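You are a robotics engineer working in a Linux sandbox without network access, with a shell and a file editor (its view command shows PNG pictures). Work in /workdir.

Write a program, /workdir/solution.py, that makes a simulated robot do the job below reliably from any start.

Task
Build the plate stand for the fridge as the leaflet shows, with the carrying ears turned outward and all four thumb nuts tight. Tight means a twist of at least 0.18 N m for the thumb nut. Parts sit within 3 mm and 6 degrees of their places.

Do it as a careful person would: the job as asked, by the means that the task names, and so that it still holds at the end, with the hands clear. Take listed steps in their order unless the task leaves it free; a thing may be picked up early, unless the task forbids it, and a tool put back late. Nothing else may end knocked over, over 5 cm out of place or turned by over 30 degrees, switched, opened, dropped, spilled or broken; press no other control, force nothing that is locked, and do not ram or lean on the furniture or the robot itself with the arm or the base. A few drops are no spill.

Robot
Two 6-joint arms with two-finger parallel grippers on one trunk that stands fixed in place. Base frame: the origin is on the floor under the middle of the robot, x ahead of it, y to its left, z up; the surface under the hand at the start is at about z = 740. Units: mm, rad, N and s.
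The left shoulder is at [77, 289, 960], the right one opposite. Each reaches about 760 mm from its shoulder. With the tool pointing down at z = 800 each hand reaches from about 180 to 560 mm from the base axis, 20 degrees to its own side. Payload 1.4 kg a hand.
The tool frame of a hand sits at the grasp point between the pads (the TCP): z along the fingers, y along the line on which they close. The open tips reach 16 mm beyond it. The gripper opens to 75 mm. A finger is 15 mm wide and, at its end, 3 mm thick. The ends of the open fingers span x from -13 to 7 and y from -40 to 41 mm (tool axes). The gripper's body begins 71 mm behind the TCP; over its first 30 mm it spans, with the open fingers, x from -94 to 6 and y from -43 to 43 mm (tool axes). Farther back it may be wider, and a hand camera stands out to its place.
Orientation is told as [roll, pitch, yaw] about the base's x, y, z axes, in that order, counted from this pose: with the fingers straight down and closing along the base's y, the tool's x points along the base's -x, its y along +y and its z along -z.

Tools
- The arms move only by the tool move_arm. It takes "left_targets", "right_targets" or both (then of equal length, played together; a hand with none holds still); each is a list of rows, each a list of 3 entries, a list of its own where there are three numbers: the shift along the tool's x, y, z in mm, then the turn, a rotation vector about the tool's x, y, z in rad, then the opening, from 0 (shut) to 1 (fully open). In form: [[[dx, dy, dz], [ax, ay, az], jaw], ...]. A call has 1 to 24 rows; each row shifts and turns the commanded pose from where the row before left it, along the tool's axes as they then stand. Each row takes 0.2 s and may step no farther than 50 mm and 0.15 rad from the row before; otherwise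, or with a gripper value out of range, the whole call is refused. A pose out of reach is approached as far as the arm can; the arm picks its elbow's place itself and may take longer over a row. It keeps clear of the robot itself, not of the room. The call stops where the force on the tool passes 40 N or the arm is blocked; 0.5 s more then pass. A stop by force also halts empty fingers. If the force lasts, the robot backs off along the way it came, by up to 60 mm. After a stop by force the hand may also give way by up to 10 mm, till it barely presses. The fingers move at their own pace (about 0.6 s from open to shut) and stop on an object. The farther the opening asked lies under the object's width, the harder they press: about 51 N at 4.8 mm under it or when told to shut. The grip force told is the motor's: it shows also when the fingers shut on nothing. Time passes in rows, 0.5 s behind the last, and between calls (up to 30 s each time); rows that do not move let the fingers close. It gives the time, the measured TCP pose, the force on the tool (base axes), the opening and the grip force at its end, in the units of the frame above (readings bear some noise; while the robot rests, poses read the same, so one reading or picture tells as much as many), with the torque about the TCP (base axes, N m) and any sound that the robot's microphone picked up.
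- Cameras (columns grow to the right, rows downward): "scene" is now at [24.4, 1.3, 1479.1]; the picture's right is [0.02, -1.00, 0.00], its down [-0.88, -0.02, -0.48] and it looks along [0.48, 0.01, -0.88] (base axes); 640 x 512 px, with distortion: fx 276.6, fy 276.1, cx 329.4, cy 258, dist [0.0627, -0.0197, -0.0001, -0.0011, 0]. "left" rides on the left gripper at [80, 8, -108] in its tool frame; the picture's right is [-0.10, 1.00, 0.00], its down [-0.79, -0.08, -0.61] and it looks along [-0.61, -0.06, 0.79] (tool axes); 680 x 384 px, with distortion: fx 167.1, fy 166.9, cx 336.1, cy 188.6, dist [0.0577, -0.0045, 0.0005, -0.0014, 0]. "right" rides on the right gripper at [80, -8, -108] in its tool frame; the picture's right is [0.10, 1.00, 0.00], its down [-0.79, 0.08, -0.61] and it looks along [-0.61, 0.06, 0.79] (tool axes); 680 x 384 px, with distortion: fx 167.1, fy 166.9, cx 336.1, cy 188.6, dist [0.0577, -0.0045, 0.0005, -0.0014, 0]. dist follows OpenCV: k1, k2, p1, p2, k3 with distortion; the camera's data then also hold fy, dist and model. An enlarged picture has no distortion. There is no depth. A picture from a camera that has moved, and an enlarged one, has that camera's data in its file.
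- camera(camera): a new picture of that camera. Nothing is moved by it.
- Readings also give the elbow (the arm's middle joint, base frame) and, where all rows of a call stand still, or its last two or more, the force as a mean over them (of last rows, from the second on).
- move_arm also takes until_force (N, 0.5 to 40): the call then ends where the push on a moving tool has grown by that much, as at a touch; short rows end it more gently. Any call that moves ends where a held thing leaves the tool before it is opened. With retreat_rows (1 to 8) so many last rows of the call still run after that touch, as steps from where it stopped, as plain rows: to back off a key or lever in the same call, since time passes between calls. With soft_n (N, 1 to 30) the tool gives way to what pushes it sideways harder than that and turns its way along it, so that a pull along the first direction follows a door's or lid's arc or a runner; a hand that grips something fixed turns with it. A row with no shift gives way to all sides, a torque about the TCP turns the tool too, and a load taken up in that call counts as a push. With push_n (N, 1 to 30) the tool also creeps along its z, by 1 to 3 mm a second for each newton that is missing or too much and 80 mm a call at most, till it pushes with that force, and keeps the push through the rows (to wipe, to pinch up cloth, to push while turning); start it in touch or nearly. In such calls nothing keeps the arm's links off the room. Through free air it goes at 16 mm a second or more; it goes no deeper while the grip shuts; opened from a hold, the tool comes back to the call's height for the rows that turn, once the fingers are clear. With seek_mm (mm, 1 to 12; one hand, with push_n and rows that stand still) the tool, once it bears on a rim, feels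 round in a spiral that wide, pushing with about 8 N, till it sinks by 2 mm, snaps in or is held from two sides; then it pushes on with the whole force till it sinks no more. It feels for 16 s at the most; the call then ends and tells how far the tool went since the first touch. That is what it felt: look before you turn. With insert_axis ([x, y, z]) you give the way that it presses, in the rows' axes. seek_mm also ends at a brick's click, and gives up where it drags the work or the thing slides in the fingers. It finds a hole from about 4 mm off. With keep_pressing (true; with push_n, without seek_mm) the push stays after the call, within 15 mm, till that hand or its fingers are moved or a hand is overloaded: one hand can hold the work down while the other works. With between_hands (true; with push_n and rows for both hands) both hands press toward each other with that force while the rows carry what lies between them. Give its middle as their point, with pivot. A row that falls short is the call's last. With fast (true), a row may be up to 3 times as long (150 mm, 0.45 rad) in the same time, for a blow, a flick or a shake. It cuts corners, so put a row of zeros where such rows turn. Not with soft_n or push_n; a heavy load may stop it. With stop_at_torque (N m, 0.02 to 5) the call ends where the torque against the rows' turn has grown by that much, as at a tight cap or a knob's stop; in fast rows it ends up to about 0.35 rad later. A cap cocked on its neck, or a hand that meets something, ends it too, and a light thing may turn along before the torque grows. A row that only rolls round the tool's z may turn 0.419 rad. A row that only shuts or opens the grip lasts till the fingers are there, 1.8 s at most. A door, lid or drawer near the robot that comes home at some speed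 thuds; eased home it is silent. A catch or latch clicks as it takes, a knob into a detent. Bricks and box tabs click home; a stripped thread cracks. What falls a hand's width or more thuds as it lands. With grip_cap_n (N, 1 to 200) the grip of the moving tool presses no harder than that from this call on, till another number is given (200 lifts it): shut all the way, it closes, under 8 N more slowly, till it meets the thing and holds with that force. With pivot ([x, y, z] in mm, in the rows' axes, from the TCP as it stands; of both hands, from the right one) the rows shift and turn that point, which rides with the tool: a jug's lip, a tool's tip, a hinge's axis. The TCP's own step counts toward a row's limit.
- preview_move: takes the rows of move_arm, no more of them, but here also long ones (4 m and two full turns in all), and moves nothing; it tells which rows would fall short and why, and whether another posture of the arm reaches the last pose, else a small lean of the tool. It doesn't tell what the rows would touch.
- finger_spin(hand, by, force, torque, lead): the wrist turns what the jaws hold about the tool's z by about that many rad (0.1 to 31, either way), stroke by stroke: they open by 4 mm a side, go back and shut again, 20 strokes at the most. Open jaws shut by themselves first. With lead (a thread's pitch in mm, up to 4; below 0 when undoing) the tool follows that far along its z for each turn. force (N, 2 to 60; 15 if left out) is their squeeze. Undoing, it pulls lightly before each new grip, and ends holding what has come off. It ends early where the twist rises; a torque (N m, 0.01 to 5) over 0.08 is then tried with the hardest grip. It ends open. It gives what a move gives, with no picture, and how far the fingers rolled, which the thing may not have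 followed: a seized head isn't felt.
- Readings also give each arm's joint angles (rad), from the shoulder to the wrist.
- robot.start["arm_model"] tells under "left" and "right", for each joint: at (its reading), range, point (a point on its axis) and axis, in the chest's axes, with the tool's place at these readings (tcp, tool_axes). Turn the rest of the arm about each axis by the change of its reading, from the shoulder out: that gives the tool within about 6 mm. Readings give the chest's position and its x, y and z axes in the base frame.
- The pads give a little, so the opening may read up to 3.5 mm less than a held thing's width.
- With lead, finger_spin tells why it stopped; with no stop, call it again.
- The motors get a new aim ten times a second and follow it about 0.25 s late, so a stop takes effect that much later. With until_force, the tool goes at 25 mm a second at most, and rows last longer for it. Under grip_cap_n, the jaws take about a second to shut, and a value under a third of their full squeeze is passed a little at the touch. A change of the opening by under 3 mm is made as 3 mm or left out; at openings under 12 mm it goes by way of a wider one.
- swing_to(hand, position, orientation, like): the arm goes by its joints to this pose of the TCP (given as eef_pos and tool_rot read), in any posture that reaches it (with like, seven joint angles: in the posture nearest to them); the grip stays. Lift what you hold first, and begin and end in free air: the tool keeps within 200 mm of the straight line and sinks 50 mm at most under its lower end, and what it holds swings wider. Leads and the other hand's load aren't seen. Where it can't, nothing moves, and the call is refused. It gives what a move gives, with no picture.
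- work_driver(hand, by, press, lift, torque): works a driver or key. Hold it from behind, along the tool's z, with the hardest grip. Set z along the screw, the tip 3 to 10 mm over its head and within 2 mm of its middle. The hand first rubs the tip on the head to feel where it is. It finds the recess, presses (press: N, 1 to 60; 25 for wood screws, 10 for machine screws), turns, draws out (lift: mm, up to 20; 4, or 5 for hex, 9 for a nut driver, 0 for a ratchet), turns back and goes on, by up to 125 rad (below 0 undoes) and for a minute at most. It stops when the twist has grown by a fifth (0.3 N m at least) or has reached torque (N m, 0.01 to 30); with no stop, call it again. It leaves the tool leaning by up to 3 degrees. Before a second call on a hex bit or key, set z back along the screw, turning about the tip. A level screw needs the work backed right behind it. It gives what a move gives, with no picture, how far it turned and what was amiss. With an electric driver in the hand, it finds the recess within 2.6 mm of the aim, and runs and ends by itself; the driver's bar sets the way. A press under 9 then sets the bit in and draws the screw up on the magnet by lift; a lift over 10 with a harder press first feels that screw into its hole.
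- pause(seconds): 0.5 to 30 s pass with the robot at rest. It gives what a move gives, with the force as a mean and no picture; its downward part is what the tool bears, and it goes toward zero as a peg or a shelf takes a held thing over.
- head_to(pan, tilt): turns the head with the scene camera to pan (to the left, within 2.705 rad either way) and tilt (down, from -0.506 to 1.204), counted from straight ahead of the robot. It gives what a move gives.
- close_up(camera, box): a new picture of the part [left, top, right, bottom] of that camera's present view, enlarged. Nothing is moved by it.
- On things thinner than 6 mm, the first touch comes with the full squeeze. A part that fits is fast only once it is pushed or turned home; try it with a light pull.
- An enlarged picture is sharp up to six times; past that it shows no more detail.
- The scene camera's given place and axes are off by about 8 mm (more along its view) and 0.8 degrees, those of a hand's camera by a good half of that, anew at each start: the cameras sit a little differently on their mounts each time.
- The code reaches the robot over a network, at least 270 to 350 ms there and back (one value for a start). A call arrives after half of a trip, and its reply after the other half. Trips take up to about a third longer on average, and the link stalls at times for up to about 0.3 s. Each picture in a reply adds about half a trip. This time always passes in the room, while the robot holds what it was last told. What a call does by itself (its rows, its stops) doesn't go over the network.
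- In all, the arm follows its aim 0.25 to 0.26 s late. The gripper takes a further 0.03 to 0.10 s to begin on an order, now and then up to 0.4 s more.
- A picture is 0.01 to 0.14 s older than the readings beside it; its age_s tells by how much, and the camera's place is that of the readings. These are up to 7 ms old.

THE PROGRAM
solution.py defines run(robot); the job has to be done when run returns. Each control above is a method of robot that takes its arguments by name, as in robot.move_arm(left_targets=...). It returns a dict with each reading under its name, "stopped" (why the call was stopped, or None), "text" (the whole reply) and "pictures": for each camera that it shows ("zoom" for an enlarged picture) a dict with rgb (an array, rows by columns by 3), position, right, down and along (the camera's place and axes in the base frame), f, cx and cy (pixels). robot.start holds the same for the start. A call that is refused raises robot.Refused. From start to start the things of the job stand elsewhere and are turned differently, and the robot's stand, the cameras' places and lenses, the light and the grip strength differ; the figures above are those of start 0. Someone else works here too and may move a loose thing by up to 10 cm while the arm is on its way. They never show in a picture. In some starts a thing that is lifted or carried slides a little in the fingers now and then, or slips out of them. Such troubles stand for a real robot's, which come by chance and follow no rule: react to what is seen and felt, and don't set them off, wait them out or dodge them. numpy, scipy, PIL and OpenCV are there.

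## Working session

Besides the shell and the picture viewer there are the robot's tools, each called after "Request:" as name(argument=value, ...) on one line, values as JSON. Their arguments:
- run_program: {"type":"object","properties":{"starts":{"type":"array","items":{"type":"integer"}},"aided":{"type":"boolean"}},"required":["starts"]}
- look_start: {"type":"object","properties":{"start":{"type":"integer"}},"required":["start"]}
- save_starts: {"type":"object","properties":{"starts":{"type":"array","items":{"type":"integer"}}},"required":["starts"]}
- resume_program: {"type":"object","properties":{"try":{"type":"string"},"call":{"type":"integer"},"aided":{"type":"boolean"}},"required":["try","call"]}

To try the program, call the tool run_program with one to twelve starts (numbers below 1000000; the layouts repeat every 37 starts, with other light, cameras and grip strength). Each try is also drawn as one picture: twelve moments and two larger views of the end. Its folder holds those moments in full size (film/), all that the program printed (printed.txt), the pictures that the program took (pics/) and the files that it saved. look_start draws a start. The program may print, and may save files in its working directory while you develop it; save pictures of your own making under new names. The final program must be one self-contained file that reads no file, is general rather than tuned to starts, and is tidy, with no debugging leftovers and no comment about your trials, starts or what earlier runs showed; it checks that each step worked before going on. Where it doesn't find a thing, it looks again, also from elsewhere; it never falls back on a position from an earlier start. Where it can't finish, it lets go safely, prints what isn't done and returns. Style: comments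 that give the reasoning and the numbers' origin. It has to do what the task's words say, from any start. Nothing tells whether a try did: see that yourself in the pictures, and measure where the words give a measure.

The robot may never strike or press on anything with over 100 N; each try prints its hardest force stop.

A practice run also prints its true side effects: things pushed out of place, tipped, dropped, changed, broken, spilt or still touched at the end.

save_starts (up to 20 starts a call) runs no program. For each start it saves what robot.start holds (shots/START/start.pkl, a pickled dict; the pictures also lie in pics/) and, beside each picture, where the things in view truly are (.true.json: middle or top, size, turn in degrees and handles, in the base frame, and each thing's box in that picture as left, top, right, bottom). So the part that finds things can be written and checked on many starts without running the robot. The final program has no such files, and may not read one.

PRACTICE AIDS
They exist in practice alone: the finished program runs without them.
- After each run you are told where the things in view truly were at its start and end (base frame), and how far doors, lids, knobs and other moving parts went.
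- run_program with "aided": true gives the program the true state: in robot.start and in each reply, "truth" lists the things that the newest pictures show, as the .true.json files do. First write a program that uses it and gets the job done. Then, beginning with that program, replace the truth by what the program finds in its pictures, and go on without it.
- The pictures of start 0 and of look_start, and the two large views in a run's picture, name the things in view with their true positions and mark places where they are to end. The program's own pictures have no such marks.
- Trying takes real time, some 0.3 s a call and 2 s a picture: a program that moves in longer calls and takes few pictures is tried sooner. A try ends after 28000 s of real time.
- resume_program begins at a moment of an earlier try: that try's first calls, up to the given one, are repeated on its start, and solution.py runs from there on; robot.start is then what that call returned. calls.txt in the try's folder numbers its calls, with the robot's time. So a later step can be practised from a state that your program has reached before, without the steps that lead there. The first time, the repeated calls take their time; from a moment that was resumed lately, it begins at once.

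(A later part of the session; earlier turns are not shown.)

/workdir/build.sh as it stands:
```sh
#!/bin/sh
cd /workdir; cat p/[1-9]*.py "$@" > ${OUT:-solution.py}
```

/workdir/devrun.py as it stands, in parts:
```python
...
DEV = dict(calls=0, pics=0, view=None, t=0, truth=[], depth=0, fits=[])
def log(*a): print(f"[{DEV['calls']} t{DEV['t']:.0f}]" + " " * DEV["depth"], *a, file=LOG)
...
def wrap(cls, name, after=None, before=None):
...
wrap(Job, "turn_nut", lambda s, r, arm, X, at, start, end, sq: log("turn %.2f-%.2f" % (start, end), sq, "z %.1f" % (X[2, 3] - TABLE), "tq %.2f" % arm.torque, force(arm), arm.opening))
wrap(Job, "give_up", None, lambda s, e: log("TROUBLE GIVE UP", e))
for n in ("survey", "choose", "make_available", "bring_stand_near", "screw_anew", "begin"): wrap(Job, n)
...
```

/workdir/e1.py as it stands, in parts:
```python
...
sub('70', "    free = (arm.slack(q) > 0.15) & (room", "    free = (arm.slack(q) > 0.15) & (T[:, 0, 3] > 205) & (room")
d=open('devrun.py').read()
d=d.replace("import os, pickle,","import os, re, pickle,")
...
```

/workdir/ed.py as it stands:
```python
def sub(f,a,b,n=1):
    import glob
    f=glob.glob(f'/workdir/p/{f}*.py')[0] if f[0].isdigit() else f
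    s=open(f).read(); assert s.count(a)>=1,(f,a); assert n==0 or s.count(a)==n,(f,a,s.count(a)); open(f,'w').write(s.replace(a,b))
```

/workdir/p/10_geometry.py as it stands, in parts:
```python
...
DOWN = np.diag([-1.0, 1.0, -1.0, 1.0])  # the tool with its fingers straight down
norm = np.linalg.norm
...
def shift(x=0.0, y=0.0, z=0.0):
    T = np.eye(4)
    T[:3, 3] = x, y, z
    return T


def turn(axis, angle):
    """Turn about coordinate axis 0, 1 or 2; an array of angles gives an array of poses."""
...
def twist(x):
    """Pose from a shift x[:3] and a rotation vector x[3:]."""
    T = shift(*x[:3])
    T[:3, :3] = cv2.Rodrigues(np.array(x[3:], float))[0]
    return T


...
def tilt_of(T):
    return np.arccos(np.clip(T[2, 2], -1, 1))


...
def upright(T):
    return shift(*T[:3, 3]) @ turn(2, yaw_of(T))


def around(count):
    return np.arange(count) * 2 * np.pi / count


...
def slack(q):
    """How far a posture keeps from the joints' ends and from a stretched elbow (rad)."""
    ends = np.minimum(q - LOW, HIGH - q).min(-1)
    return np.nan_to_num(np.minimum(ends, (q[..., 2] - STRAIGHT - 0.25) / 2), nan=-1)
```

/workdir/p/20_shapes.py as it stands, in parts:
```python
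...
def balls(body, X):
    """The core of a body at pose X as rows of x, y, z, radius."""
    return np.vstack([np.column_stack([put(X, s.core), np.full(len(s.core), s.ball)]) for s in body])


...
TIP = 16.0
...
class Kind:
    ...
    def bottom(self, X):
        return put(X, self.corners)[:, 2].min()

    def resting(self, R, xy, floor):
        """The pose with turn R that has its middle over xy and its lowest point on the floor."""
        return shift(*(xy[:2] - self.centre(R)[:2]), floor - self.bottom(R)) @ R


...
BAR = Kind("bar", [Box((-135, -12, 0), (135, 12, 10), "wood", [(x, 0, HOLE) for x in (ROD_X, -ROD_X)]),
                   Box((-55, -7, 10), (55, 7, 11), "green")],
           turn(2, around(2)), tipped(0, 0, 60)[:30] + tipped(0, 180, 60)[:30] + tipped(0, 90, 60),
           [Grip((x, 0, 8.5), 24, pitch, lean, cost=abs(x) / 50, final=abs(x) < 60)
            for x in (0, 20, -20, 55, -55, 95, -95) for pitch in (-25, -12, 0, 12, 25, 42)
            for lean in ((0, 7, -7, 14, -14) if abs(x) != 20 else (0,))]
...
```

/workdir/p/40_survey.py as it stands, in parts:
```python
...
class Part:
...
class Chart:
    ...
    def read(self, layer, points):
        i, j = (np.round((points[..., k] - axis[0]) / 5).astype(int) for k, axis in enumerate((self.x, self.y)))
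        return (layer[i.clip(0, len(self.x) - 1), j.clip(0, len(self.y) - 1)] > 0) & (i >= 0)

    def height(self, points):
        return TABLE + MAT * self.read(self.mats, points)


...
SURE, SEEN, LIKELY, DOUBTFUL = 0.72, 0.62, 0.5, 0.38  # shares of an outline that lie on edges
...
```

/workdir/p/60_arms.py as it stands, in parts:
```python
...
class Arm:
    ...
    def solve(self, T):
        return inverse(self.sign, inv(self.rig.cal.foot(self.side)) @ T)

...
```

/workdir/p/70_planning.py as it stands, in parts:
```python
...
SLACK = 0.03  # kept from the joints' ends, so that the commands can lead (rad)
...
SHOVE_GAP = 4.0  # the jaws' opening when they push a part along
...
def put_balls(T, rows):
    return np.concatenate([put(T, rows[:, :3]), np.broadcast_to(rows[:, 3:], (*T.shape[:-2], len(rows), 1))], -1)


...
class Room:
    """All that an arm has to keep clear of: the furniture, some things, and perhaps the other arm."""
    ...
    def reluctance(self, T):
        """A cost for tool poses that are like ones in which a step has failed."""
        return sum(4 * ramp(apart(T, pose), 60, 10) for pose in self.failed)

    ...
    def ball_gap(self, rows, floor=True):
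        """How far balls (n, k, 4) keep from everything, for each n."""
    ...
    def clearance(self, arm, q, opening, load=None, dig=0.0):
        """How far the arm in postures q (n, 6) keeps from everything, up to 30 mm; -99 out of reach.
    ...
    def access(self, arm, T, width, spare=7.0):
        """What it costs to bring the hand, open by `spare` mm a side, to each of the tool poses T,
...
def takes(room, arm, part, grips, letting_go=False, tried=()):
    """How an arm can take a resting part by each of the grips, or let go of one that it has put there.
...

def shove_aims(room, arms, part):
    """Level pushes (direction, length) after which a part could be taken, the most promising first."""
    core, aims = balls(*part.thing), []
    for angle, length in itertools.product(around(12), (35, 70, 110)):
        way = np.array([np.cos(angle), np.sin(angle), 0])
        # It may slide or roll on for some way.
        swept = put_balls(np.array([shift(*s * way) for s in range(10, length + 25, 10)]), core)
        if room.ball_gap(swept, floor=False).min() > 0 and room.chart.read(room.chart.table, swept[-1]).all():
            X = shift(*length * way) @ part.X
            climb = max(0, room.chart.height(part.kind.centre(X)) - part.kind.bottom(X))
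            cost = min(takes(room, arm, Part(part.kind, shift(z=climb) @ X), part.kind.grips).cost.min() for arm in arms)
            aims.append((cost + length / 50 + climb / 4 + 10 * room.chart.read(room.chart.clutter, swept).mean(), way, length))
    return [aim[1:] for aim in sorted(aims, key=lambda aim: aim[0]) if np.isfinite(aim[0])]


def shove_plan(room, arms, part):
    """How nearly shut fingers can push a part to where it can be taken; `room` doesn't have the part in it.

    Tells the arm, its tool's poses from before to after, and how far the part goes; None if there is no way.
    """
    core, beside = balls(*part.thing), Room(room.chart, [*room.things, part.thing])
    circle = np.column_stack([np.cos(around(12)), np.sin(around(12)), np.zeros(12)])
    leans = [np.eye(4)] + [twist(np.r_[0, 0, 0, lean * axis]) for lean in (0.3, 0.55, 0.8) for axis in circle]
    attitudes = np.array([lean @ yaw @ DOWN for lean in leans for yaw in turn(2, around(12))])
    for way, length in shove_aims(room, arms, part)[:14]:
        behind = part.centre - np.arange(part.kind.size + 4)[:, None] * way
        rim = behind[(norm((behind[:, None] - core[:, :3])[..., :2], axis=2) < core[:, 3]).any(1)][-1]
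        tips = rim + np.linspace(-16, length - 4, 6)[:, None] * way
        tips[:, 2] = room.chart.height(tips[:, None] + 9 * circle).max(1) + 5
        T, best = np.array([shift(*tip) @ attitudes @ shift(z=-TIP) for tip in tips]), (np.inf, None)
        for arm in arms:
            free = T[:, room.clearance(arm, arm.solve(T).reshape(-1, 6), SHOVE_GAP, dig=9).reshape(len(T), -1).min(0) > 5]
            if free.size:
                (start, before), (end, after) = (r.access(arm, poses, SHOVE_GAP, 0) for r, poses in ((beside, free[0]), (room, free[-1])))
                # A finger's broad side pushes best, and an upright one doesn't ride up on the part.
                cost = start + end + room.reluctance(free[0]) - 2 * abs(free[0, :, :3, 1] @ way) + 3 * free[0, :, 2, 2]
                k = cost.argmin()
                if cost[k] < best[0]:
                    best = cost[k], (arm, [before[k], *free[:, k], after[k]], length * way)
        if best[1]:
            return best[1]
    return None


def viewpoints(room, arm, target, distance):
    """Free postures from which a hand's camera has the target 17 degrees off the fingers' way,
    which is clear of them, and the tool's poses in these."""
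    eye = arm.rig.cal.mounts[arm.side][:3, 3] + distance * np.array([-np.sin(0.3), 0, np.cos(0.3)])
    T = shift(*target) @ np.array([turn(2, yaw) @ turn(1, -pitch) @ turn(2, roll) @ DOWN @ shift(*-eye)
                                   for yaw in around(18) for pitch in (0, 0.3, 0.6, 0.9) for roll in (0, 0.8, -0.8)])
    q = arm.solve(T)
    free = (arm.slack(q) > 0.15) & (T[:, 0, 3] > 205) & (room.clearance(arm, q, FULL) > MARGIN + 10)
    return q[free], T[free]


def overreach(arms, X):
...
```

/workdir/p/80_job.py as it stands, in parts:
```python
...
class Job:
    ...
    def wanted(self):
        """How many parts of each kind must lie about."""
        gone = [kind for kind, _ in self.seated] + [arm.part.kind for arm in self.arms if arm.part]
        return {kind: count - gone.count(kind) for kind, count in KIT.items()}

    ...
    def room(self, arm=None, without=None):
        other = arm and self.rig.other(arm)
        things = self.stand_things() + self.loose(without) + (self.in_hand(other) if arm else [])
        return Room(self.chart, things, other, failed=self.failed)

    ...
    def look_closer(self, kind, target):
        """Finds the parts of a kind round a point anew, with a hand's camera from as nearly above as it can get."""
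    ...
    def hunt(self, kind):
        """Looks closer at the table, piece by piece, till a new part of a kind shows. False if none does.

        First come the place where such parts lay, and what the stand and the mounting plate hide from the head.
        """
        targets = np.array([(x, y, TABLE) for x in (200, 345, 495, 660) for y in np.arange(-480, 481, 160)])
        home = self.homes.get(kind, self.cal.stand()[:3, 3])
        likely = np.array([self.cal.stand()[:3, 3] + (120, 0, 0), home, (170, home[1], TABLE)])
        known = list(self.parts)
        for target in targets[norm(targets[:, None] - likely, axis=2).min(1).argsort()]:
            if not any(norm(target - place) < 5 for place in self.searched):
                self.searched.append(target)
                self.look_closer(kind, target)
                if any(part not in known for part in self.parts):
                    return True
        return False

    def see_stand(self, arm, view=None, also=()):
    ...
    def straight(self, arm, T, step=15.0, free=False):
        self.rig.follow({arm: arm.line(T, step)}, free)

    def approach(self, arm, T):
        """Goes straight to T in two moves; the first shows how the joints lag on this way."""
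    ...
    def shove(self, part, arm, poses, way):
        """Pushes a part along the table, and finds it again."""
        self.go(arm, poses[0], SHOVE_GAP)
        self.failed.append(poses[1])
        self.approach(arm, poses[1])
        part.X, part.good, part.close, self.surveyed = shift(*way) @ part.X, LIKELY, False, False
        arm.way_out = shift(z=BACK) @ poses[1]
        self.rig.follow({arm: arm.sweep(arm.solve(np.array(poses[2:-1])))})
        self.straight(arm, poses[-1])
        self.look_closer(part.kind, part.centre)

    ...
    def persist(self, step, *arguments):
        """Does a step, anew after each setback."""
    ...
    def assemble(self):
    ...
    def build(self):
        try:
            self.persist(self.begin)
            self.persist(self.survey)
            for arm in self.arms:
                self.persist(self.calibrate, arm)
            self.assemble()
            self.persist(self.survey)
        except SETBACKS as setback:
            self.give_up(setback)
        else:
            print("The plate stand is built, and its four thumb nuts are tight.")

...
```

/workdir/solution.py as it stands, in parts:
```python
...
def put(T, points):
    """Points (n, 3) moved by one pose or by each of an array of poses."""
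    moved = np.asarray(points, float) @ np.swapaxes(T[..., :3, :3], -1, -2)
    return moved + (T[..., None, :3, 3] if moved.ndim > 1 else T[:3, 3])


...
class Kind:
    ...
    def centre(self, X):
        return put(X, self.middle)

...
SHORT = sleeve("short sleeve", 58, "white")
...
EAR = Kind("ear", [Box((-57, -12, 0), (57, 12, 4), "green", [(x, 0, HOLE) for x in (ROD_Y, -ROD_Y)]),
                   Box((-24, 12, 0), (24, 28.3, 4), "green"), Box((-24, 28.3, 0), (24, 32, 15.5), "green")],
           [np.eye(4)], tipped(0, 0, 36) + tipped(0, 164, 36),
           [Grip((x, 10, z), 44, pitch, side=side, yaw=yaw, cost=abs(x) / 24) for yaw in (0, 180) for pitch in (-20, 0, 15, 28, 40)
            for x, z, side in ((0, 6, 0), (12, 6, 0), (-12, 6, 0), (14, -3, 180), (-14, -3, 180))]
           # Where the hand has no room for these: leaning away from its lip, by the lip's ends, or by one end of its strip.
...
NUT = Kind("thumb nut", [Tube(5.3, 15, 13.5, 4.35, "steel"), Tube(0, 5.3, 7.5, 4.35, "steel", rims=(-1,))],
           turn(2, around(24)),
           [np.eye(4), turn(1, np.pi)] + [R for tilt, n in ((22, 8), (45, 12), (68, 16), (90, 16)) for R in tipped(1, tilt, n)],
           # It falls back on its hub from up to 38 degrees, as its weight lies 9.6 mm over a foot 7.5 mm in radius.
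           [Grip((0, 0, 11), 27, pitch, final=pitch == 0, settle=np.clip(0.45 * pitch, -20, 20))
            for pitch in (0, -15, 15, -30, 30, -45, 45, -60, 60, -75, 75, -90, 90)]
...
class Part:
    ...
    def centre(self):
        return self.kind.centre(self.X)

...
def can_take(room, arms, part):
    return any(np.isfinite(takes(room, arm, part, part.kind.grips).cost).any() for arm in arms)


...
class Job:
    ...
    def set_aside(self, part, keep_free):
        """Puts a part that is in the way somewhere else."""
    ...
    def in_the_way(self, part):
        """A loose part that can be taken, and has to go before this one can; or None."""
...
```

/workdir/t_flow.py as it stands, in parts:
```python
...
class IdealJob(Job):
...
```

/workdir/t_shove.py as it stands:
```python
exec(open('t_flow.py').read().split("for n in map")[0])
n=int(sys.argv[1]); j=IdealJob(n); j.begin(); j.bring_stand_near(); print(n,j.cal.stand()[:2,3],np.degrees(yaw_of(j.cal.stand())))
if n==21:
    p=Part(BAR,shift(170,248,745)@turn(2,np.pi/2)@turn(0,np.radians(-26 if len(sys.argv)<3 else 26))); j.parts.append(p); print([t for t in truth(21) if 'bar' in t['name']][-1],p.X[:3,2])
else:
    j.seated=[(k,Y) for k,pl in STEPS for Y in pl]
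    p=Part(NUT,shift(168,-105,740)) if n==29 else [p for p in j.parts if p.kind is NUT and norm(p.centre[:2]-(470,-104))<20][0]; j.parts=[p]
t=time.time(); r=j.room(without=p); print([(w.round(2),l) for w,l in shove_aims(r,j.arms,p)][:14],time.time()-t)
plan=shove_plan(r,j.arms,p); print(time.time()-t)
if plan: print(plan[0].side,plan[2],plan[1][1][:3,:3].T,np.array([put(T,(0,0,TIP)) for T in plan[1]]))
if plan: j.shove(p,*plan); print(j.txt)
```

View /workdir/tmp/m.png

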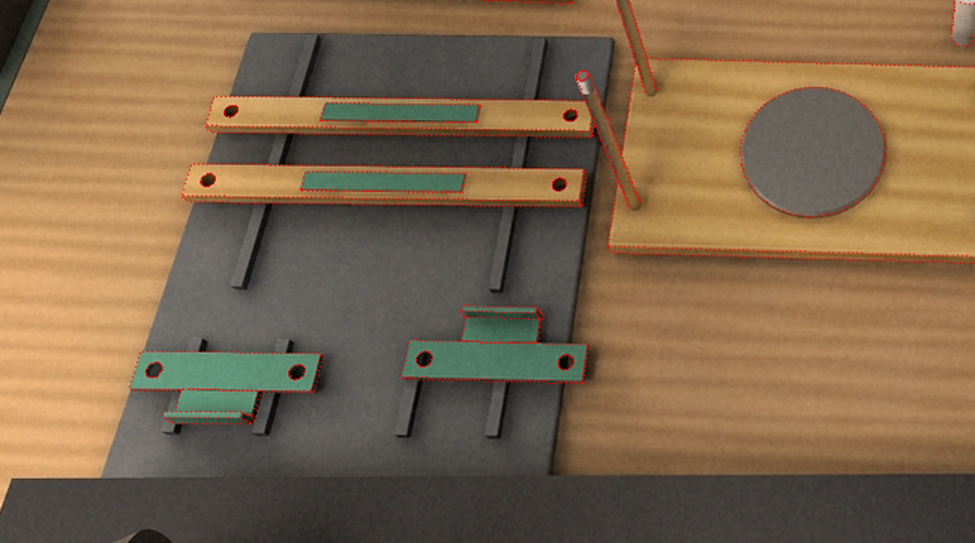

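```bash
cd /workdir; grep -n "def upright" -A5 p/10_geometry.py; python3 - <<'E'
exec(open('ed.py').read())
s=open('p/70_planning.py').read(); a=s.index('def shove_aims'); b=s.index('def shove_plan')
s=s[:a]+'''def shove_aims(room, arms, part):
    """Level pushes (direction, length) after which a part could be taken, the most promising first."""
    chart, kind, core, aims = room.chart, part.kind, balls(*part.thing), []
    # One that only leans on something will come to lie flat.
    R = upright(part.X) if tilt_of(part.X) < 0.9 else part.X.copy()
    R[:3, 3] = 0
    for angle, length in itertools.product(around(18), (35, 70, 110)):
        way = np.array([np.cos(angle), np.sin(angle), 0])
        swept = put_balls(np.array([shift(*s * way) for s in np.linspace(10, length, 8)]), core)
        # It may slide or roll on for some way, and has to stay on the table.
        if room.ball_gap(swept, floor=False).min() > 3 and chart.read(chart.table, swept[-1, :, :3] + 25 * way).all():
            there = part.centre + length * way
            floor = chart.height(swept[-1]).max()
            cost = min(takes(room, arm, Part(kind, kind.resting(R, there, floor)), kind.grips).cost.min() for arm in arms)
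            climb = max(0, floor - kind.bottom(part.X))
            aims.append((cost + length / 50 + climb / 4 + 30 * chart.read(chart.clutter, swept).mean(), way, length))
    return [aim[1:] for aim in sorted(aims, key=lambda aim: aim[0]) if np.isfinite(aim[0])]


'''+s[b:]
open('p/70_planning.py','w').write(s)
sub('70','shove_aims(room, arms, part)[:14]','shove_aims(room, arms, part)[:24]')
sub('80','''till a new part of a kind shows. False if none does.''','''till a part of a kind shows that way. False if none does.''')
sub('80','''        known = list(self.parts)
''','''        known = [part for part in self.parts if part.close]
''')
sub('80','''                if any(part not in known for part in self.parts):
                    return True
        return False
''','''                if any(part.close and part not in known for part in self.parts):
                    return True
        return False

    def take_stock(self):
        """Looks for the parts that the head camera doesn't show well, before the stand can come to block them."""
        for kind, count in self.wanted.items():
            for part in [p for p in self.parts if p.kind is kind and p.good < LIKELY]:
                self.look_closer(kind, part.centre)
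            while sum(p.kind is kind and p.good >= LIKELY for p in self.parts) < count and self.hunt(kind):
                pass
            self.searched = []
''')
sub('80','''            self.assemble()
            self.persist(self.survey)
        except''','''            self.persist(self.take_stock)
            self.assemble()
            self.persist(self.survey)
        except''')
E
export OMP_NUM_THREADS=1; python3 t_shove.py 21 > tmp/a.txt 2>&1 & (python3 t_shove.py 29) > tmp/b.txt 2>&1; wait; cat tmp/a.txt tmp/b.txt | sed 's/array//g'
```

```text
85:def upright(T):
86-    return shift(*T[:3, 3]) @ turn(2, yaw_of(T))
87-
88-
89-def around(count):
90-    return np.arange(count) * 2 * np.pi / count
21 [310.  10.] 88.0
{'name': 'plate bar', 'centre': [561.0, 350.0, 746.0], 'size': [270.0, 24.0, 12.0], 'yaw': 87.0, 'tilt': 0, 'foot_top_z': [740.0, 752.0], 'box': [179, 201, 227, 211]} [-0.44  0.    0.9 ]
[(([0.17, 0.98, 0.  ]), 110), (([0.94, 0.34, 0.  ]), 35), (([ 0.77, -0.64,  0.  ]), 70), (([1., 0., 0.]), 35), (([ 0.94, -0.34,  0.  ]), 35), (([0.5 , 0.87, 0.  ]), 70), (([ 0.5 , -0.87,  0.  ]), 70)] 3.6799612045288086
10.045321464538574
29 [330.  50.] 79.0
[(([0.94, 0.34, 0.  ]), 35), (([1., 0., 0.]), 35), (([ 0.5 , -0.87,  0.  ]), 35), (([ 0.77, -0.64,  0.  ]), 35), (([ 0.94, -0.34,  0.  ]), 35), (([ 0.77, -0.64,  0.  ]), 70), (([ 0.5 , -0.87,  0.  ]), 70), (([ 0.94, -0.34,  0.  ]), 70), (([1., 0., 0.]), 70), (([ 0.5 , -0.87,  0.  ]), 110), (([ 0.77, -0.64,  0.  ]), 110), (([ 0.17, -0.98,  0.  ]), 110), (([ 0.94, -0.34,  0.  ]), 110), (([1., 0., 0.]), 110)] 2.2872891426086426
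19.32022476196289
```

```bash
cd /workdir; cat > t_sh3.py <<'E'
exec(open('t_flow.py').read().split("for n in map")[0])
j=IdealJob(21); part=Part(BAR,shift(170,248,745)@turn(2,np.pi/2)@turn(0,np.radians(-26))); room=j.room(); arm=j.arms[0]
core, beside = balls(*part.thing), Room(room.chart, [*room.things, part.thing]); print(core[:6],len(core))
circle = np.column_stack([np.cos(around(12)), np.sin(around(12)), np.zeros(12)])
leans = [np.eye(4)] + [twist(np.r_[0, 0, 0, lean * axis]) for lean in (0.2,0.35, 0.5,0.65, 0.8) for axis in circle]
A = np.array([lean @ yaw @ DOWN for lean in leans for yaw in turn(2, around(12))])
for x in (143,148,153,160,170,190):
  for z in (745,749):
    T=shift(x,248,z)@A@shift(z=-TIP); q=arm.solve(T); s=arm.slack(q); c=room.clearance(arm,q,4,dig=9); b=beside.clearance(arm,q,4,dig=9); k=b.argmax()
    print(x,z,(s>SLACK).sum(),(c>5).sum(),'%.1f %.1f'%(c.max(),b.max()),A[k,:3,2],A[k,:3,0],np.isfinite(beside.access(arm,T,4,0)[0]).sum())
E
OMP_NUM_THREADS=1 python3 t_sh3.py; sed -n 40,84p p/10_geometry.py | grep -v '^$' | head -5; grep -n "LIMITS\|RANGE" p/10_geometry.py
```

```text
[[174.1  118.   752.56   5.  ]
 [167.81 118.   749.49   5.  ]
 [161.52 118.   746.43   5.  ]
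 [174.1  128.   752.56   5.  ]
 [167.81 128.   749.49   5.  ]
 [161.52 128.   746.43   5.  ]] 123
143 745 399 0 1.3 -2.4 [-0.72  0.   -0.7 ] [ 0.  1. -0.] 0
143 749 403 0 0.7 0.7 [-0.72  0.   -0.7 ] [ 0.  1. -0.] 1
148 745 403 1 6.3 -3.0 [-0.61  0.   -0.8 ] [-0. -1.  0.] 0
148 749 404 1 5.3 -1.6 [-0.72  0.   -0.7 ] [-0. -1.  0.] 0
153 745 404 1 7.6 -3.9 [-0.48  0.   -0.88] [-0.88 -0.    0.48] 0
153 749 408 2 9.9 -2.4 [-0.61  0.   -0.8 ] [-0. -1.  0.] 0
160 745 408 7 10.0 -3.0 [-0.34  0.   -0.94] [-0.94 -0.    0.34] 0
160 749 409 7 10.6 -3.0 [-0.48  0.   -0.88] [-0.88 -0.    0.48] 0
170 745 417 15 11.0 -3.0 [-0.34  0.   -0.94] [-0.94 -0.    0.34] 0
170 749 418 17 15.0 -3.0 [-0.34  0.   -0.94] [-0.94 -0.    0.34] 0
190 745 428 0 4.6 4.6 [-0.2   0.   -0.98] [-0.98 -0.    0.2 ] 74
190 749 431 48 8.6 6.4 [-0.48  0.   -0.88] [-0. -1.  0.] 80
    angle = np.asarray(angle, float)
    T = np.tile(np.eye(4), angle.shape + (1, 1))
    i, j = (axis + 1) % 3, (axis + 2) % 3
    T[..., i, i] = T[..., j, j] = np.cos(angle)
    T[..., j, i] = np.sin(angle)
```

```bash
cd /workdir; python3 - <<'E'
exec(open('ed.py').read())
s=open('p/70_planning.py').read(); a=s.index('def shove_plan'); b=s.index('def viewpoints')
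s=s[:a]+'''def shove_plan(room, arms, part):
    """How nearly shut fingers can push or drag a part to where it can be taken; `room` doesn't have the part in it.

    Tells the arm, its tool's poses from before to after, and how far the part goes; None if there is no way.
    """
    core = balls(*part.thing)
    circle = np.column_stack([np.cos(around(12)), np.sin(around(12)), np.zeros(12)])
    leans = [np.eye(4)] + [twist(np.r_[0, 0, 0, lean * axis]) for lean in (0.3, 0.55, 0.8) for axis in circle]
    attitudes = np.array([lean @ yaw @ DOWN for lean in leans for yaw in turn(2, around(12))])

    def best_stroke(tips, way, at_start):
        T, best = np.array([shift(*tip) @ attitudes @ shift(z=-TIP) for tip in tips]), (np.inf, None)
        for arm in arms:
            free = T[:, room.clearance(arm, arm.solve(T).reshape(-1, 6), SHOVE_GAP, dig=9).reshape(len(T), -1).min(0) > 5]
            if free.size:
                (start, before), (end, after) = at_start.access(arm, free[0], SHOVE_GAP, 0), room.access(arm, free[-1], SHOVE_GAP, 0)
                # A finger's broad side pushes best, and an upright one doesn't ride up on the part.
                cost = start + end + room.reluctance(free[0]) - 2 * abs(free[0, :, :3, 1] @ way) + 3 * free[0, :, 2, 2]
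                k = cost.argmin()
                if cost[k] < best[0]:
                    best = cost[k], (arm, [before[k], *free[:, k], after[k]])
        return best[1]

    for way, length in shove_aims(room, arms, part)[:20]:
        behind = part.centre - np.arange(part.kind.size + 4)[:, None] * way
        rim = behind[(norm((behind[:, None] - core[:, :3])[..., :2], axis=2) < core[:, 3]).any(1)][-1]
        tips = rim + np.linspace(-16, length - 4, 6)[:, None] * way
        tips[:, 2] = room.chart.height(tips[:, None] + 9 * circle).max(1) + 5
        plan = best_stroke(tips, way, Room(room.chart, [*room.things, part.thing]))
        if plan is None:
            # With no room behind it, the fingertips press on its top: aimed 6 mm too deep, that is with about 6 N.
            tips = part.centre + np.linspace(0, length, 6)[:, None] * way
            tips[:, 2] = (core[:, 2] + core[:, 3])[norm((core[:, :3] - part.centre)[:, :2], axis=1) < 10].max(initial=0) - 6
            plan = best_stroke(tips, way, room)
        if plan:
            return *plan, length * way
    return None


'''+s[b:]
open('p/70_planning.py','w').write(s)
sub('80','''        self.approach(arm, poses[1])
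        part.X,''','''        self.straight(arm, poses[1], 10)
        part.X,''')
sub('80','"""Pushes a part along the table,','"""Shifts a part along the table,')
E
export OMP_NUM_THREADS=1; python3 t_shove.py 21 > tmp/a.txt 2>&1 & (python3 t_shove.py 29) > tmp/b.txt 2>&1; wait; cat tmp/a.txt tmp/b.txt | sed 's/array//g' | grep -v "^\[(("; cat exp4.py exp6.py
```

```text
21 [310.  10.] 88.0
{'name': 'plate bar', 'centre': [561.0, 350.0, 746.0], 'size': [270.0, 24.0, 12.0], 'yaw': 87.0, 'tilt': 0, 'foot_top_z': [740.0, 752.0], 'box': [179, 201, 227, 211]} [-0.44  0.    0.9 ]
11.19923734664917
left [ 19.1  108.33   0.  ] [[-0.8  -0.54  0.26]
 [-0.39  0.8   0.45]
 [-0.45  0.26 -0.85]] [[197.01 231.01 807.2 ]
 [167.59 248.   751.79]
 [171.41 269.67 751.79]
 [175.23 291.33 751.79]
 [179.05 313.   751.79]
 [182.87 334.66 751.79]
 [186.69 356.33 751.79]
 [216.11 339.34 807.2 ]]
 look
29 [330.  50.] 79.0
11.177563428878784
right [35.  0.  0.] [[-0.74  0.43  0.52]
 [ 0.5   0.87 -0.  ]
 [-0.45  0.26 -0.85]] [[ 197.42 -121.99  804.41]
 [ 168.   -105.    749.  ]
 [ 175.   -105.    749.  ]
 [ 182.   -105.    749.  ]
 [ 189.   -105.    749.  ]
 [ 196.   -105.    749.  ]
 [ 203.   -105.    749.  ]
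 [ 232.42 -121.99  804.41]]
 look


def experiment(start):
    def assemble(job):
        def move(part):
            job.set_aside(part, [])
        for _ in range(2):
            job.persist(job.survey)
            if start % 37 == 13:
                todo = [p for p in job.parts if p.kind is BAR and p.centre[0] > 640]
                job.parts = [p for p in job.parts]
            elif start % 37 == 19:
                todo = [p for p in job.parts if p.kind is EAR and p.centre[0] < 230]
            else:
                todo = [p for p in job.parts if p.kind is NUT and 0.5 < tilt_of(p.X) < 2.6] or [p for p in job.parts if p.kind is NUT and p.centre[1] < -400]
            log("TEXT todo", [p.centre for p in todo])
            if not todo: return
            try: move(todo[0])
            except SETBACKS as e: log("TROUBLE", e); job.recover()
    Job.assemble = assemble
    DEV["cap"] = 80


def experiment(start):
    def build(job):
        job.begin(); job.survey()
    Job.build = build
```

```bash
cd /workdir; python3 - <<'E'
exec(open('ed.py').read())
sub('70','cost + length / 50 + climb / 4','cost + length / 25 + climb / 4')
s=open('devrun.py').read()
s=s.replace('''wrap(Job, "give_up"''','''wrap(Job, "shove", None, lambda s, part, arm, poses, way: log("TEXT SHOVE", part.kind.name, part.centre, way, arm.side, put(poses[1], (0, 0, TIP)), poses[1][:3, 2]))
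wrap(Job, "take_stock", lambda s, r: log("STOCK done"))
wrap(Job, "give_up"''')
open('devrun.py','w').write(s)
E
cat > exp7.py <<'E'


def experiment(start):
    TODO = {21: [(BAR, 170, 248)], 29: ["stand", (EAR, 190, 286)], 28: [(NUT, 470, -104, "force")], 31: [(EAR, 223, 389)],
            25: [(SHORT, 766, -235), (SHORT, 754, -187)], 33: [(BAR, 646, 470)], 13: [(BAR, 680, 400)], 27: [(NUT, 194, -205), (NUT, 198, -275, "force")]}
    def fetch(job, kind, x, y, force=False):
        near = [p for p in job.parts if p.kind is kind]
        p = min(near, key=lambda p: norm(p.centre[:2] - (x, y)))
        log("TEXT fetch", kind.name, p.centre, p.close, p.good)
        if not force and can_take(job.room(without=p), job.arms, p):
            job.set_aside(p, []); return True
        if not p.close: return job.look_closer(kind, p.centre)
        blocker = None if force else job.in_the_way(p)
        if blocker: return job.set_aside(blocker, [(kind.body, shift(x, y) @ p.X) for x in (-180, -90, 0) for y in (-60, 0, 60)])
        plan = shove_plan(job.room(without=p), job.arms, p)
        log("TEXT plan", bool(plan))
        if plan: job.shove(p, *plan)
        return force or not plan
    def assemble(job):
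        for item in TODO[start % 37]:
            if item == "stand": job.persist(job.bring_stand_near); continue
            for _ in range(6):
                if job.persist(fetch, job, *item): break
    Job.assemble = assemble
    DEV["cap"] = 120
E
./build.sh devrun.py exp7.py; python3 -c "compile(open('solution.py').read(),'s','exec')"
```

```text
(no output)
```

Request:
run_program(starts=[58,66,62,64,65,68,70,50])

```text
start 58: the program ran to its end; ended at 176 s after 52 calls; force stops 0; side effects: none; picture: runs/028_start58/film.png
truly, at the start (base frame, mm): plate stand base middle [404.0, 25.0, 836.0], turned -92.0 degrees; plate ring middle [238.0, -222.0, 755.0], turned -95.0 degrees; plate bar middle [170.0, 248.0, 751.0], turned 89.0 degrees; plate bar middle [376.0, 318.0, 762.0], turned -91.0 degrees; plate bar middle [430.0, 317.0, 762.0], turned -91.0 degrees; plate bar middle [561.0, 350.0, 746.0], turned 87.0 degrees; carrying ear middle [238.0, 392.0, 764.0], turned -91.0 degrees; carrying ear middle [264.0, 223.0, 764.0], turned 89.0 degrees; short sleeve middle [568.0, -140.0, 769.0], turned 173.0 degrees; long sleeve middle [485.0, -199.0, 787.0], turned -90.0 degrees; short sleeve middle [481.0, -139.0, 769.0], turned 178.0 degrees; long sleeve middle [485.0, -253.0, 787.0], turned -90.0 degrees; short sleeve middle [511.0, -87.0, 769.0], turned -156.0 degrees; long sleeve middle [485.0, -307.0, 787.0], turned -90.0 degrees; short sleeve middle [569.0, -363.0, 769.0], turned -118.0 degrees; long sleeve middle [485.0, -361.0, 787.0], turned -90.0 degrees
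truly, at the end (base frame, mm): plate stand base middle [404.0, 25.0, 836.0], turned -92.0 degrees; plate ring middle [238.0, -222.0, 755.0], turned -95.0 degrees; plate bar middle [169.0, 248.0, 750.0], turned 89.0 degrees; plate bar middle [222.0, 5.0, 746.0], turned 91.0 degrees; plate bar middle [430.0, 317.0, 762.0], turned -91.0 degrees; plate bar middle [561.0, 350.0, 746.0], turned 87.0 degrees; carrying ear middle [238.0, 392.0, 764.0], turned -91.0 degrees; carrying ear middle [264.0, 223.0, 764.0], turned 89.0 degrees; short sleeve middle [568.0, -140.0, 769.0], turned 173.0 degrees; long sleeve middle [485.0, -199.0, 787.0], turned -90.0 degrees; short sleeve middle [481.0, -139.0, 769.0], turned 178.0 degrees; long sleeve middle [485.0, -253.0, 787.0], turned -90.0 degrees; short sleeve middle [511.0, -87.0, 769.0], turned -156.0 degrees; long sleeve middle [485.0, -307.0, 787.0], turned -90.0 degrees; short sleeve middle [569.0, -363.0, 769.0], turned -118.0 degrees; long sleeve middle [485.0, -361.0, 787.0], turned -90.0 degrees
The plate stand is built, and its four thumb nuts are tight.

start 66: the program ran to its end; ended at 278 s after 86 calls; force stops 0; side effects: none; picture: runs/028_start66/film.png
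truly, at the start (base frame, mm): plate stand base middle [364.0, 74.0, 836.0], turned 149.0 degrees; plate ring middle [255.0, -250.0, 755.0], turned -90.0 degrees; plate bar middle [328.0, 385.0, 762.0], turned -90.0 degrees; plate bar middle [382.0, 385.0, 762.0], turned -90.0 degrees; plate bar middle [461.0, 454.0, 761.0], turned -89.0 degrees; plate bar middle [575.0, 431.0, 746.0], turned -90.0 degrees; carrying ear middle [198.0, 461.0, 760.0], turned -79.0 degrees; carrying ear middle [190.0, 286.0, 756.0], turned -92.0 degrees; short sleeve middle [583.0, -183.0, 769.0], turned -85.0 degrees; long sleeve middle [485.0, -149.0, 787.0], turned -90.0 degrees; short sleeve middle [542.0, -105.0, 769.0], turned -102.0 degrees; long sleeve middle [485.0, -203.0, 787.0], turned -90.0 degrees; short sleeve middle [664.0, -191.0, 769.0], turned 149.0 degrees; long sleeve middle [485.0, -257.0, 787.0], turned -90.0 degrees; short sleeve middle [425.0, -311.0, 777.0], turned -90.0 degrees; long sleeve middle [485.0, -311.0, 787.0], turned -90.0 degrees
truly, at the end (base frame, mm): plate stand base middle [327.0, 47.0, 836.0], turned 78.0 degrees; plate ring middle [255.0, -250.0, 755.0], turned -90.0 degrees; plate bar middle [328.0, 385.0, 762.0], turned -90.0 degrees; plate bar middle [382.0, 385.0, 762.0], turned -90.0 degrees; plate bar middle [461.0, 454.0, 761.0], turned -89.0 degrees; plate bar middle [575.0, 431.0, 746.0], turned -90.0 degrees; carrying ear middle [198.0, 461.0, 760.0], turned -79.0 degrees; carrying ear middle [190.0, 286.0, 756.0], turned -92.0 degrees; short sleeve middle [583.0, -183.0, 769.0], turned -85.0 degrees; long sleeve middle [485.0, -149.0, 787.0], turned -90.0 degrees; short sleeve middle [542.0, -105.0, 769.0], turned -102.0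 degrees; long sleeve middle [485.0, -203.0, 787.0], turned -90.0 degrees; short sleeve middle [664.0, -191.0, 769.0], turned 149.0 degrees; long sleeve middle [485.0, -257.0, 787.0], turned -90.0 degrees; short sleeve middle [425.0, -311.0, 777.0], turned -90.0 degrees; long sleeve middle [485.0, -311.0, 787.0], turned -90.0 degrees
Not finished, as the ear can't be taken as it lies. Still to fit: 1 x ring, 4 x short sleeve, 2 x bar, 4 x long sleeve, 2 x bar, 2 x ear, 4 x thumb nut.

start 62: the program ran to its end; ended at 213 s after 77 calls; force stops 0; side effects: none; picture: runs/028_start62/film.png
truly, at the start (base frame, mm): plate stand base middle [490.0, 101.0, 836.0], turned 19.0 degrees; plate ring middle [355.0, -250.0, 755.0], turned -90.0 degrees; plate bar middle [428.0, 385.0, 762.0], turned -90.0 degrees; plate bar middle [482.0, 385.0, 762.0], turned -90.0 degrees; plate bar middle [536.0, 385.0, 762.0], turned -90.0 degrees; plate bar middle [624.0, 366.0, 755.0], turned 96.0 degrees; carrying ear middle [342.0, 457.0, 764.0], turned -90.0 degrees; carrying ear middle [342.0, 313.0, 764.0], turned -90.0 degrees; short sleeve middle [754.0, -187.0, 769.0], turned 24.0 degrees; long sleeve middle [585.0, -149.0, 787.0], turned -90.0 degrees; short sleeve middle [655.0, -196.0, 748.0], turned -98.0 degrees; long sleeve middle [585.0, -203.0, 787.0], turned -90.0 degrees; short sleeve middle [525.0, -257.0, 777.0], turned -90.0 degrees; long sleeve middle [585.0, -257.0, 787.0], turned -90.0 degrees; short sleeve middle [766.0, -235.0, 769.0], turned 155.0 degrees; long sleeve middle [585.0, -311.0, 787.0], turned -90.0 degrees
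truly, at the end (base frame, mm): plate stand base middle [490.0, 101.0, 836.0], turned 19.0 degrees; plate ring middle [355.0, -250.0, 755.0], turned -90.0 degrees; plate bar middle [428.0, 385.0, 762.0], turned -90.0 degrees; plate bar middle [482.0, 385.0, 762.0], turned -90.0 degrees; plate bar middle [536.0, 385.0, 762.0], turned -90.0 degrees; plate bar middle [624.0, 366.0, 755.0], turned 96.0 degrees; carrying ear middle [342.0, 457.0, 764.0], turned -90.0 degrees; carrying ear middle [342.0, 313.0, 764.0], turned -90.0 degrees; short sleeve middle [259.0, -83.0, 769.0], turned 83.0 degrees; long sleeve middle [585.0, -149.0, 787.0], turned -90.0 degrees; short sleeve middle [655.0, -196.0, 748.0], turned -98.0 degrees; long sleeve middle [585.0, -203.0, 787.0], turned -90.0 degrees; short sleeve middle [525.0, -257.0, 777.0], turned -90.0 degrees; long sleeve middle [298.0, -1.0, 779.0], turned -89.0 degrees; short sleeve middle [460.0, -81.0, 769.0], turned 140.0 degrees; long sleeve middle [585.0, -311.0, 787.0], turned -90.0 degrees
The plate stand is built, and its four thumb nuts are tight.

start 64: the program ran to its end; ended at 150 s after 53 calls; force stops 0; side effects: none; picture: runs/028_start64/film.png
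truly, at the start (base frame, mm): plate stand base middle [363.0, -6.0, 836.0], turned -94.0 degrees; plate ring middle [234.0, -370.0, 755.0], turned -96.0 degrees; plate bar middle [366.0, 343.0, 762.0], turned -87.0 degrees; plate bar middle [419.0, 346.0, 762.0], turned -87.0 degrees; plate bar middle [473.0, 349.0, 762.0], turned -87.0 degrees; plate bar middle [589.0, 382.0, 756.0], turned -56.0 degrees; carrying ear middle [262.0, 426.0, 764.0], turned -100.0 degrees; carrying ear middle [284.0, 266.0, 764.0], turned -87.0 degrees; short sleeve middle [547.0, -137.0, 769.0], turned 155.0 degrees; long sleeve middle [485.0, -199.0, 787.0], turned -90.0 degrees; short sleeve middle [525.0, -193.0, 769.0], turned -93.0 degrees; long sleeve middle [485.0, -253.0, 787.0], turned -90.0 degrees; short sleeve middle [452.0, -290.0, 777.0], turned -172.0 degrees; long sleeve middle [485.0, -307.0, 787.0], turned -90.0 degrees; short sleeve middle [595.0, -275.0, 769.0], turned 67.0 degrees; long sleeve middle [485.0, -361.0, 787.0], turned -90.0 degrees
truly, at the end (base frame, mm): plate stand base middle [363.0, -6.0, 836.0], turned -94.0 degrees; plate ring middle [234.0, -370.0, 755.0], turned -96.0 degrees; plate bar middle [366.0, 343.0, 762.0], turned -87.0 degrees; plate bar middle [419.0, 346.0, 762.0], turned -87.0 degrees; plate bar middle [473.0, 349.0, 762.0], turned -87.0 degrees; plate bar middle [589.0, 382.0, 756.0], turned -56.0 degrees; carrying ear middle [262.0, 426.0, 764.0], turned -100.0 degrees; carrying ear middle [284.0, 266.0, 764.0], turned -87.0 degrees; short sleeve middle [547.0, -137.0, 769.0], turned 155.0 degrees; long sleeve middle [485.0, -199.0, 787.0], turned -90.0 degrees; short sleeve middle [525.0, -193.0, 769.0], turned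 -93.0 degrees; long sleeve middle [485.0, -253.0, 787.0], turned -90.0 degrees; short sleeve middle [452.0, -290.0, 777.0], turned -172.0 degrees; long sleeve middle [485.0, -307.0, 787.0], turned -90.0 degrees; short sleeve middle [595.0, -275.0, 769.0], turned 67.0 degrees; long sleeve middle [485.0, -361.0, 787.0], turned -90.0 degrees
The plate stand is built, and its four thumb nuts are tight.

start 65: the program ran to its end; ended at 127 s after 41 calls; force stops 0; side effects: none; picture: runs/028_start65/film.png
truly, at the start (base frame, mm): plate stand base middle [425.0, 69.0, 836.0], turned -88.0 degrees; plate ring middle [301.0, -291.0, 755.0], turned -104.0 degrees; plate bar middle [378.0, 385.0, 762.0], turned -90.0 degrees; plate bar middle [432.0, 385.0, 762.0], turned -90.0 degrees; plate bar middle [486.0, 385.0, 762.0], turned -90.0 degrees; plate bar middle [595.0, 422.0, 754.0], turned -116.0 degrees; carrying ear middle [292.0, 457.0, 764.0], turned -90.0 degrees; carrying ear middle [277.0, 236.0, 756.0], turned -58.0 degrees; short sleeve middle [611.0, -129.0, 769.0], turned 83.0 degrees; long sleeve middle [535.0, -149.0, 787.0], turned -90.0 degrees; short sleeve middle [570.0, -88.0, 769.0], turned -78.0 degrees; long sleeve middle [535.0, -203.0, 787.0], turned -90.0 degrees; short sleeve middle [668.0, -303.0, 769.0], turned 67.0 degrees; long sleeve middle [535.0, -257.0, 787.0], turned -90.0 degrees; short sleeve middle [565.0, -40.0, 769.0], turned -1.0 degrees; long sleeve middle [535.0, -311.0, 787.0], turned -90.0 degrees
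truly, at the end (base frame, mm): plate stand base middle [425.0, 69.0, 836.0], turned -88.0 degrees; plate ring middle [301.0, -291.0, 755.0], turned -104.0 degrees; plate bar middle [378.0, 385.0, 762.0], turned -90.0 degrees; plate bar middle [432.0, 385.0, 762.0], turned -90.0 degrees; plate bar middle [486.0, 385.0, 762.0], turned -90.0 degrees; plate bar middle [595.0, 422.0, 754.0], turned -116.0 degrees; carrying ear middle [292.0, 457.0, 764.0], turned -90.0 degrees; carrying ear middle [277.0, 236.0, 756.0], turned -58.0 degrees; short sleeve middle [611.0, -129.0, 769.0], turned 83.0 degrees; long sleeve middle [535.0, -149.0, 787.0], turned -90.0 degrees; short sleeve middle [570.0, -88.0, 769.0], turned -78.0 degrees; long sleeve middle [535.0, -203.0, 787.0], turned -90.0 degrees; short sleeve middle [668.0, -303.0, 769.0], turned 67.0 degrees; long sleeve middle [535.0, -257.0, 787.0], turned -90.0 degrees; short sleeve middle [565.0, -40.0, 769.0], turned -1.0 degrees; long sleeve middle [535.0, -311.0, 787.0], turned -90.0 degrees
The plate stand is built, and its four thumb nuts are tight.

start 68: the program ran to its end; ended at 194 s after 57 calls; force stops 0; side effects: none; picture: runs/028_start68/film.png
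truly, at the start (base frame, mm): plate stand base middle [409.0, 34.0, 836.0], turned -83.0 degrees; plate ring middle [237.0, -234.0, 755.0], turned -13.0 degrees; plate bar middle [353.0, 364.0, 762.0], turned -79.0 degrees; plate bar middle [406.0, 374.0, 762.0], turned -79.0 degrees; plate bar middle [459.0, 385.0, 762.0], turned -79.0 degrees; plate bar middle [512.0, 396.0, 762.0], turned -79.0 degrees; carrying ear middle [223.0, 389.0, 762.0], turned 100.0 degrees; carrying ear middle [290.0, 239.0, 763.0], turned 154.0 degrees; short sleeve middle [609.0, -235.0, 769.0], turned -55.0 degrees; long sleeve middle [485.0, -199.0, 787.0], turned -90.0 degrees; short sleeve middle [540.0, -112.0, 769.0], turned 68.0 degrees; long sleeve middle [485.0, -253.0, 787.0], turned -90.0 degrees; short sleeve middle [590.0, -278.0, 769.0], turned 98.0 degrees; long sleeve middle [485.0, -307.0, 787.0], turned -90.0 degrees; short sleeve middle [449.0, -349.0, 777.0], turned 135.0 degrees; long sleeve middle [485.0, -361.0, 787.0], turned -90.0 degrees
truly, at the end (base frame, mm): plate stand base middle [409.0, 34.0, 836.0], turned -83.0 degrees; plate ring middle [237.0, -234.0, 755.0], turned -13.0 degrees; plate bar middle [353.0, 364.0, 762.0], turned -79.0 degrees; plate bar middle [406.0, 374.0, 762.0], turned -79.0 degrees; plate bar middle [459.0, 385.0, 762.0], turned -79.0 degrees; plate bar middle [512.0, 395.0, 762.0], turned -79.0 degrees; carrying ear middle [229.0, 386.0, 763.0], turned 101.0 degrees; carrying ear middle [290.0, 239.0, 763.0], turned 154.0 degrees; short sleeve middle [609.0, -235.0, 769.0], turned -55.0 degrees; long sleeve middle [485.0, -199.0, 787.0], turned -90.0 degrees; short sleeve middle [540.0, -112.0, 769.0], turned 68.0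 degrees; long sleeve middle [485.0, -253.0, 787.0], turned -90.0 degrees; short sleeve middle [590.0, -278.0, 769.0], turned 98.0 degrees; long sleeve middle [485.0, -307.0, 787.0], turned -90.0 degrees; short sleeve middle [449.0, -349.0, 777.0], turned 135.0 degrees; long sleeve middle [485.0, -361.0, 787.0], turned -90.0 degrees
Not finished, as the ear can't be taken as it lies. Still to fit: 1 x ring, 4 x short sleeve, 2 x bar, 4 x long sleeve, 2 x bar, 2 x ear, 4 x thumb nut.

start 70: the program ran to its end; ended at 133 s after 48 calls; force stops 0; side effects: none; picture: runs/028_start70/film.png
truly, at the start (base frame, mm): plate stand base middle [425.0, 104.0, 836.0], turned -2.0 degrees; plate ring middle [305.0, -200.0, 755.0], turned -90.0 degrees; plate bar middle [391.0, 444.0, 762.0], turned -91.0 degrees; plate bar middle [445.0, 443.0, 762.0], turned -91.0 degrees; plate bar middle [485.0, 508.0, 761.0], turned -92.0 degrees; plate bar middle [646.0, 470.0, 756.0], turned -29.0 degrees; carrying ear middle [305.0, 454.0, 764.0], turned 62.0 degrees; carrying ear middle [260.0, 284.0, 753.0], turned 83.0 degrees; short sleeve middle [596.0, 9.0, 769.0], turned -127.0 degrees; long sleeve middle [535.0, -99.0, 787.0], turned -90.0 degrees; short sleeve middle [519.0, -44.0, 769.0], turned 64.0 degrees; long sleeve middle [535.0, -153.0, 787.0], turned -90.0 degrees; short sleeve middle [678.0, -188.0, 769.0], turned -26.0 degrees; long sleeve middle [535.0, -207.0, 787.0], turned -90.0 degrees; short sleeve middle [636.0, -190.0, 769.0], turned 75.0 degrees; long sleeve middle [535.0, -261.0, 787.0], turned -90.0 degrees
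truly, at the end (base frame, mm): plate stand base middle [425.0, 104.0, 836.0], turned -2.0 degrees; plate ring middle [305.0, -200.0, 755.0], turned -90.0 degrees; plate bar middle [391.0, 444.0, 762.0], turned -91.0 degrees; plate bar middle [445.0, 443.0, 762.0], turned -91.0 degrees; plate bar middle [485.0, 508.0, 761.0], turned -92.0 degrees; plate bar middle [461.0, 247.0, 746.0], turned 1.0 degrees; carrying ear middle [305.0, 454.0, 764.0], turned 62.0 degrees; carrying ear middle [260.0, 284.0, 753.0], turned 83.0 degrees; short sleeve middle [596.0, 9.0, 769.0], turned -127.0 degrees; long sleeve middle [535.0, -99.0, 787.0], turned -90.0 degrees; short sleeve middle [519.0, -44.0, 769.0], turned 64.0 degrees; long sleeve middle [535.0, -153.0, 787.0], turned -90.0 degrees; short sleeve middle [678.0, -188.0, 769.0], turned -26.0 degrees; long sleeve middle [535.0, -207.0, 787.0], turned -90.0 degrees; short sleeve middle [636.0, -190.0, 769.0], turned 75.0 degrees; long sleeve middle [535.0, -261.0, 787.0], turned -90.0 degrees
The plate stand is built, and its four thumb nuts are tight.

start 50: the program ran to its end; ended at 247 s after 80 calls; force stops 0; side effects: none; picture: runs/028_start50/film.png
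truly, at the start (base frame, mm): plate stand base middle [441.0, 54.0, 836.0], turned 162.0 degrees; plate ring middle [347.0, -223.0, 755.0], turned -2.0 degrees; plate bar middle [464.0, 387.0, 762.0], turned -85.0 degrees; plate bar middle [518.0, 391.0, 762.0], turned -85.0 degrees; plate bar middle [572.0, 396.0, 762.0], turned -85.0 degrees; plate bar middle [707.0, 448.0, 746.0], turned 120.0 degrees; carrying ear middle [393.0, 373.0, 764.0], turned -59.0 degrees; carrying ear middle [378.0, 223.0, 753.0], turned -157.0 degrees; short sleeve middle [656.0, -100.0, 769.0], turned -170.0 degrees; long sleeve middle [585.0, -149.0, 787.0], turned -90.0 degrees; short sleeve middle [636.0, -47.0, 769.0], turned 96.0 degrees; long sleeve middle [585.0, -203.0, 787.0], turned -90.0 degrees; short sleeve middle [544.0, -257.0, 777.0], turned -62.0 degrees; long sleeve middle [585.0, -257.0, 787.0], turned -90.0 degrees; short sleeve middle [525.0, -311.0, 777.0], turned -90.0 degrees; long sleeve middle [585.0, -311.0, 787.0], turned -90.0 degrees
truly, at the end (base frame, mm): plate stand base middle [441.0, 54.0, 836.0], turned 162.0 degrees; plate ring middle [347.0, -223.0, 755.0], turned -2.0 degrees; plate bar middle [464.0, 387.0, 762.0], turned -85.0 degrees; plate bar middle [518.0, 391.0, 762.0], turned -85.0 degrees; plate bar middle [270.0, 395.0, 746.0], turned 90.0 degrees; plate bar middle [755.0, 493.0, 746.0], turned 135.0 degrees; carrying ear middle [393.0, 373.0, 764.0], turned -59.0 degrees; carrying ear middle [378.0, 223.0, 753.0], turned -157.0 degrees; short sleeve middle [656.0, -100.0, 769.0], turned -170.0 degrees; long sleeve middle [585.0, -149.0, 787.0], turned -90.0 degrees; short sleeve middle [636.0, -47.0, 769.0], turned 96.0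 degrees; long sleeve middle [585.0, -203.0, 787.0], turned -90.0 degrees; short sleeve middle [544.0, -257.0, 777.0], turned -62.0 degrees; long sleeve middle [585.0, -257.0, 787.0], turned -90.0 degrees; short sleeve middle [525.0, -311.0, 777.0], turned -90.0 degrees; long sleeve middle [585.0, -311.0, 787.0], turned -90.0 degrees
The plate stand is built, and its four thumb nuts are tight.
```

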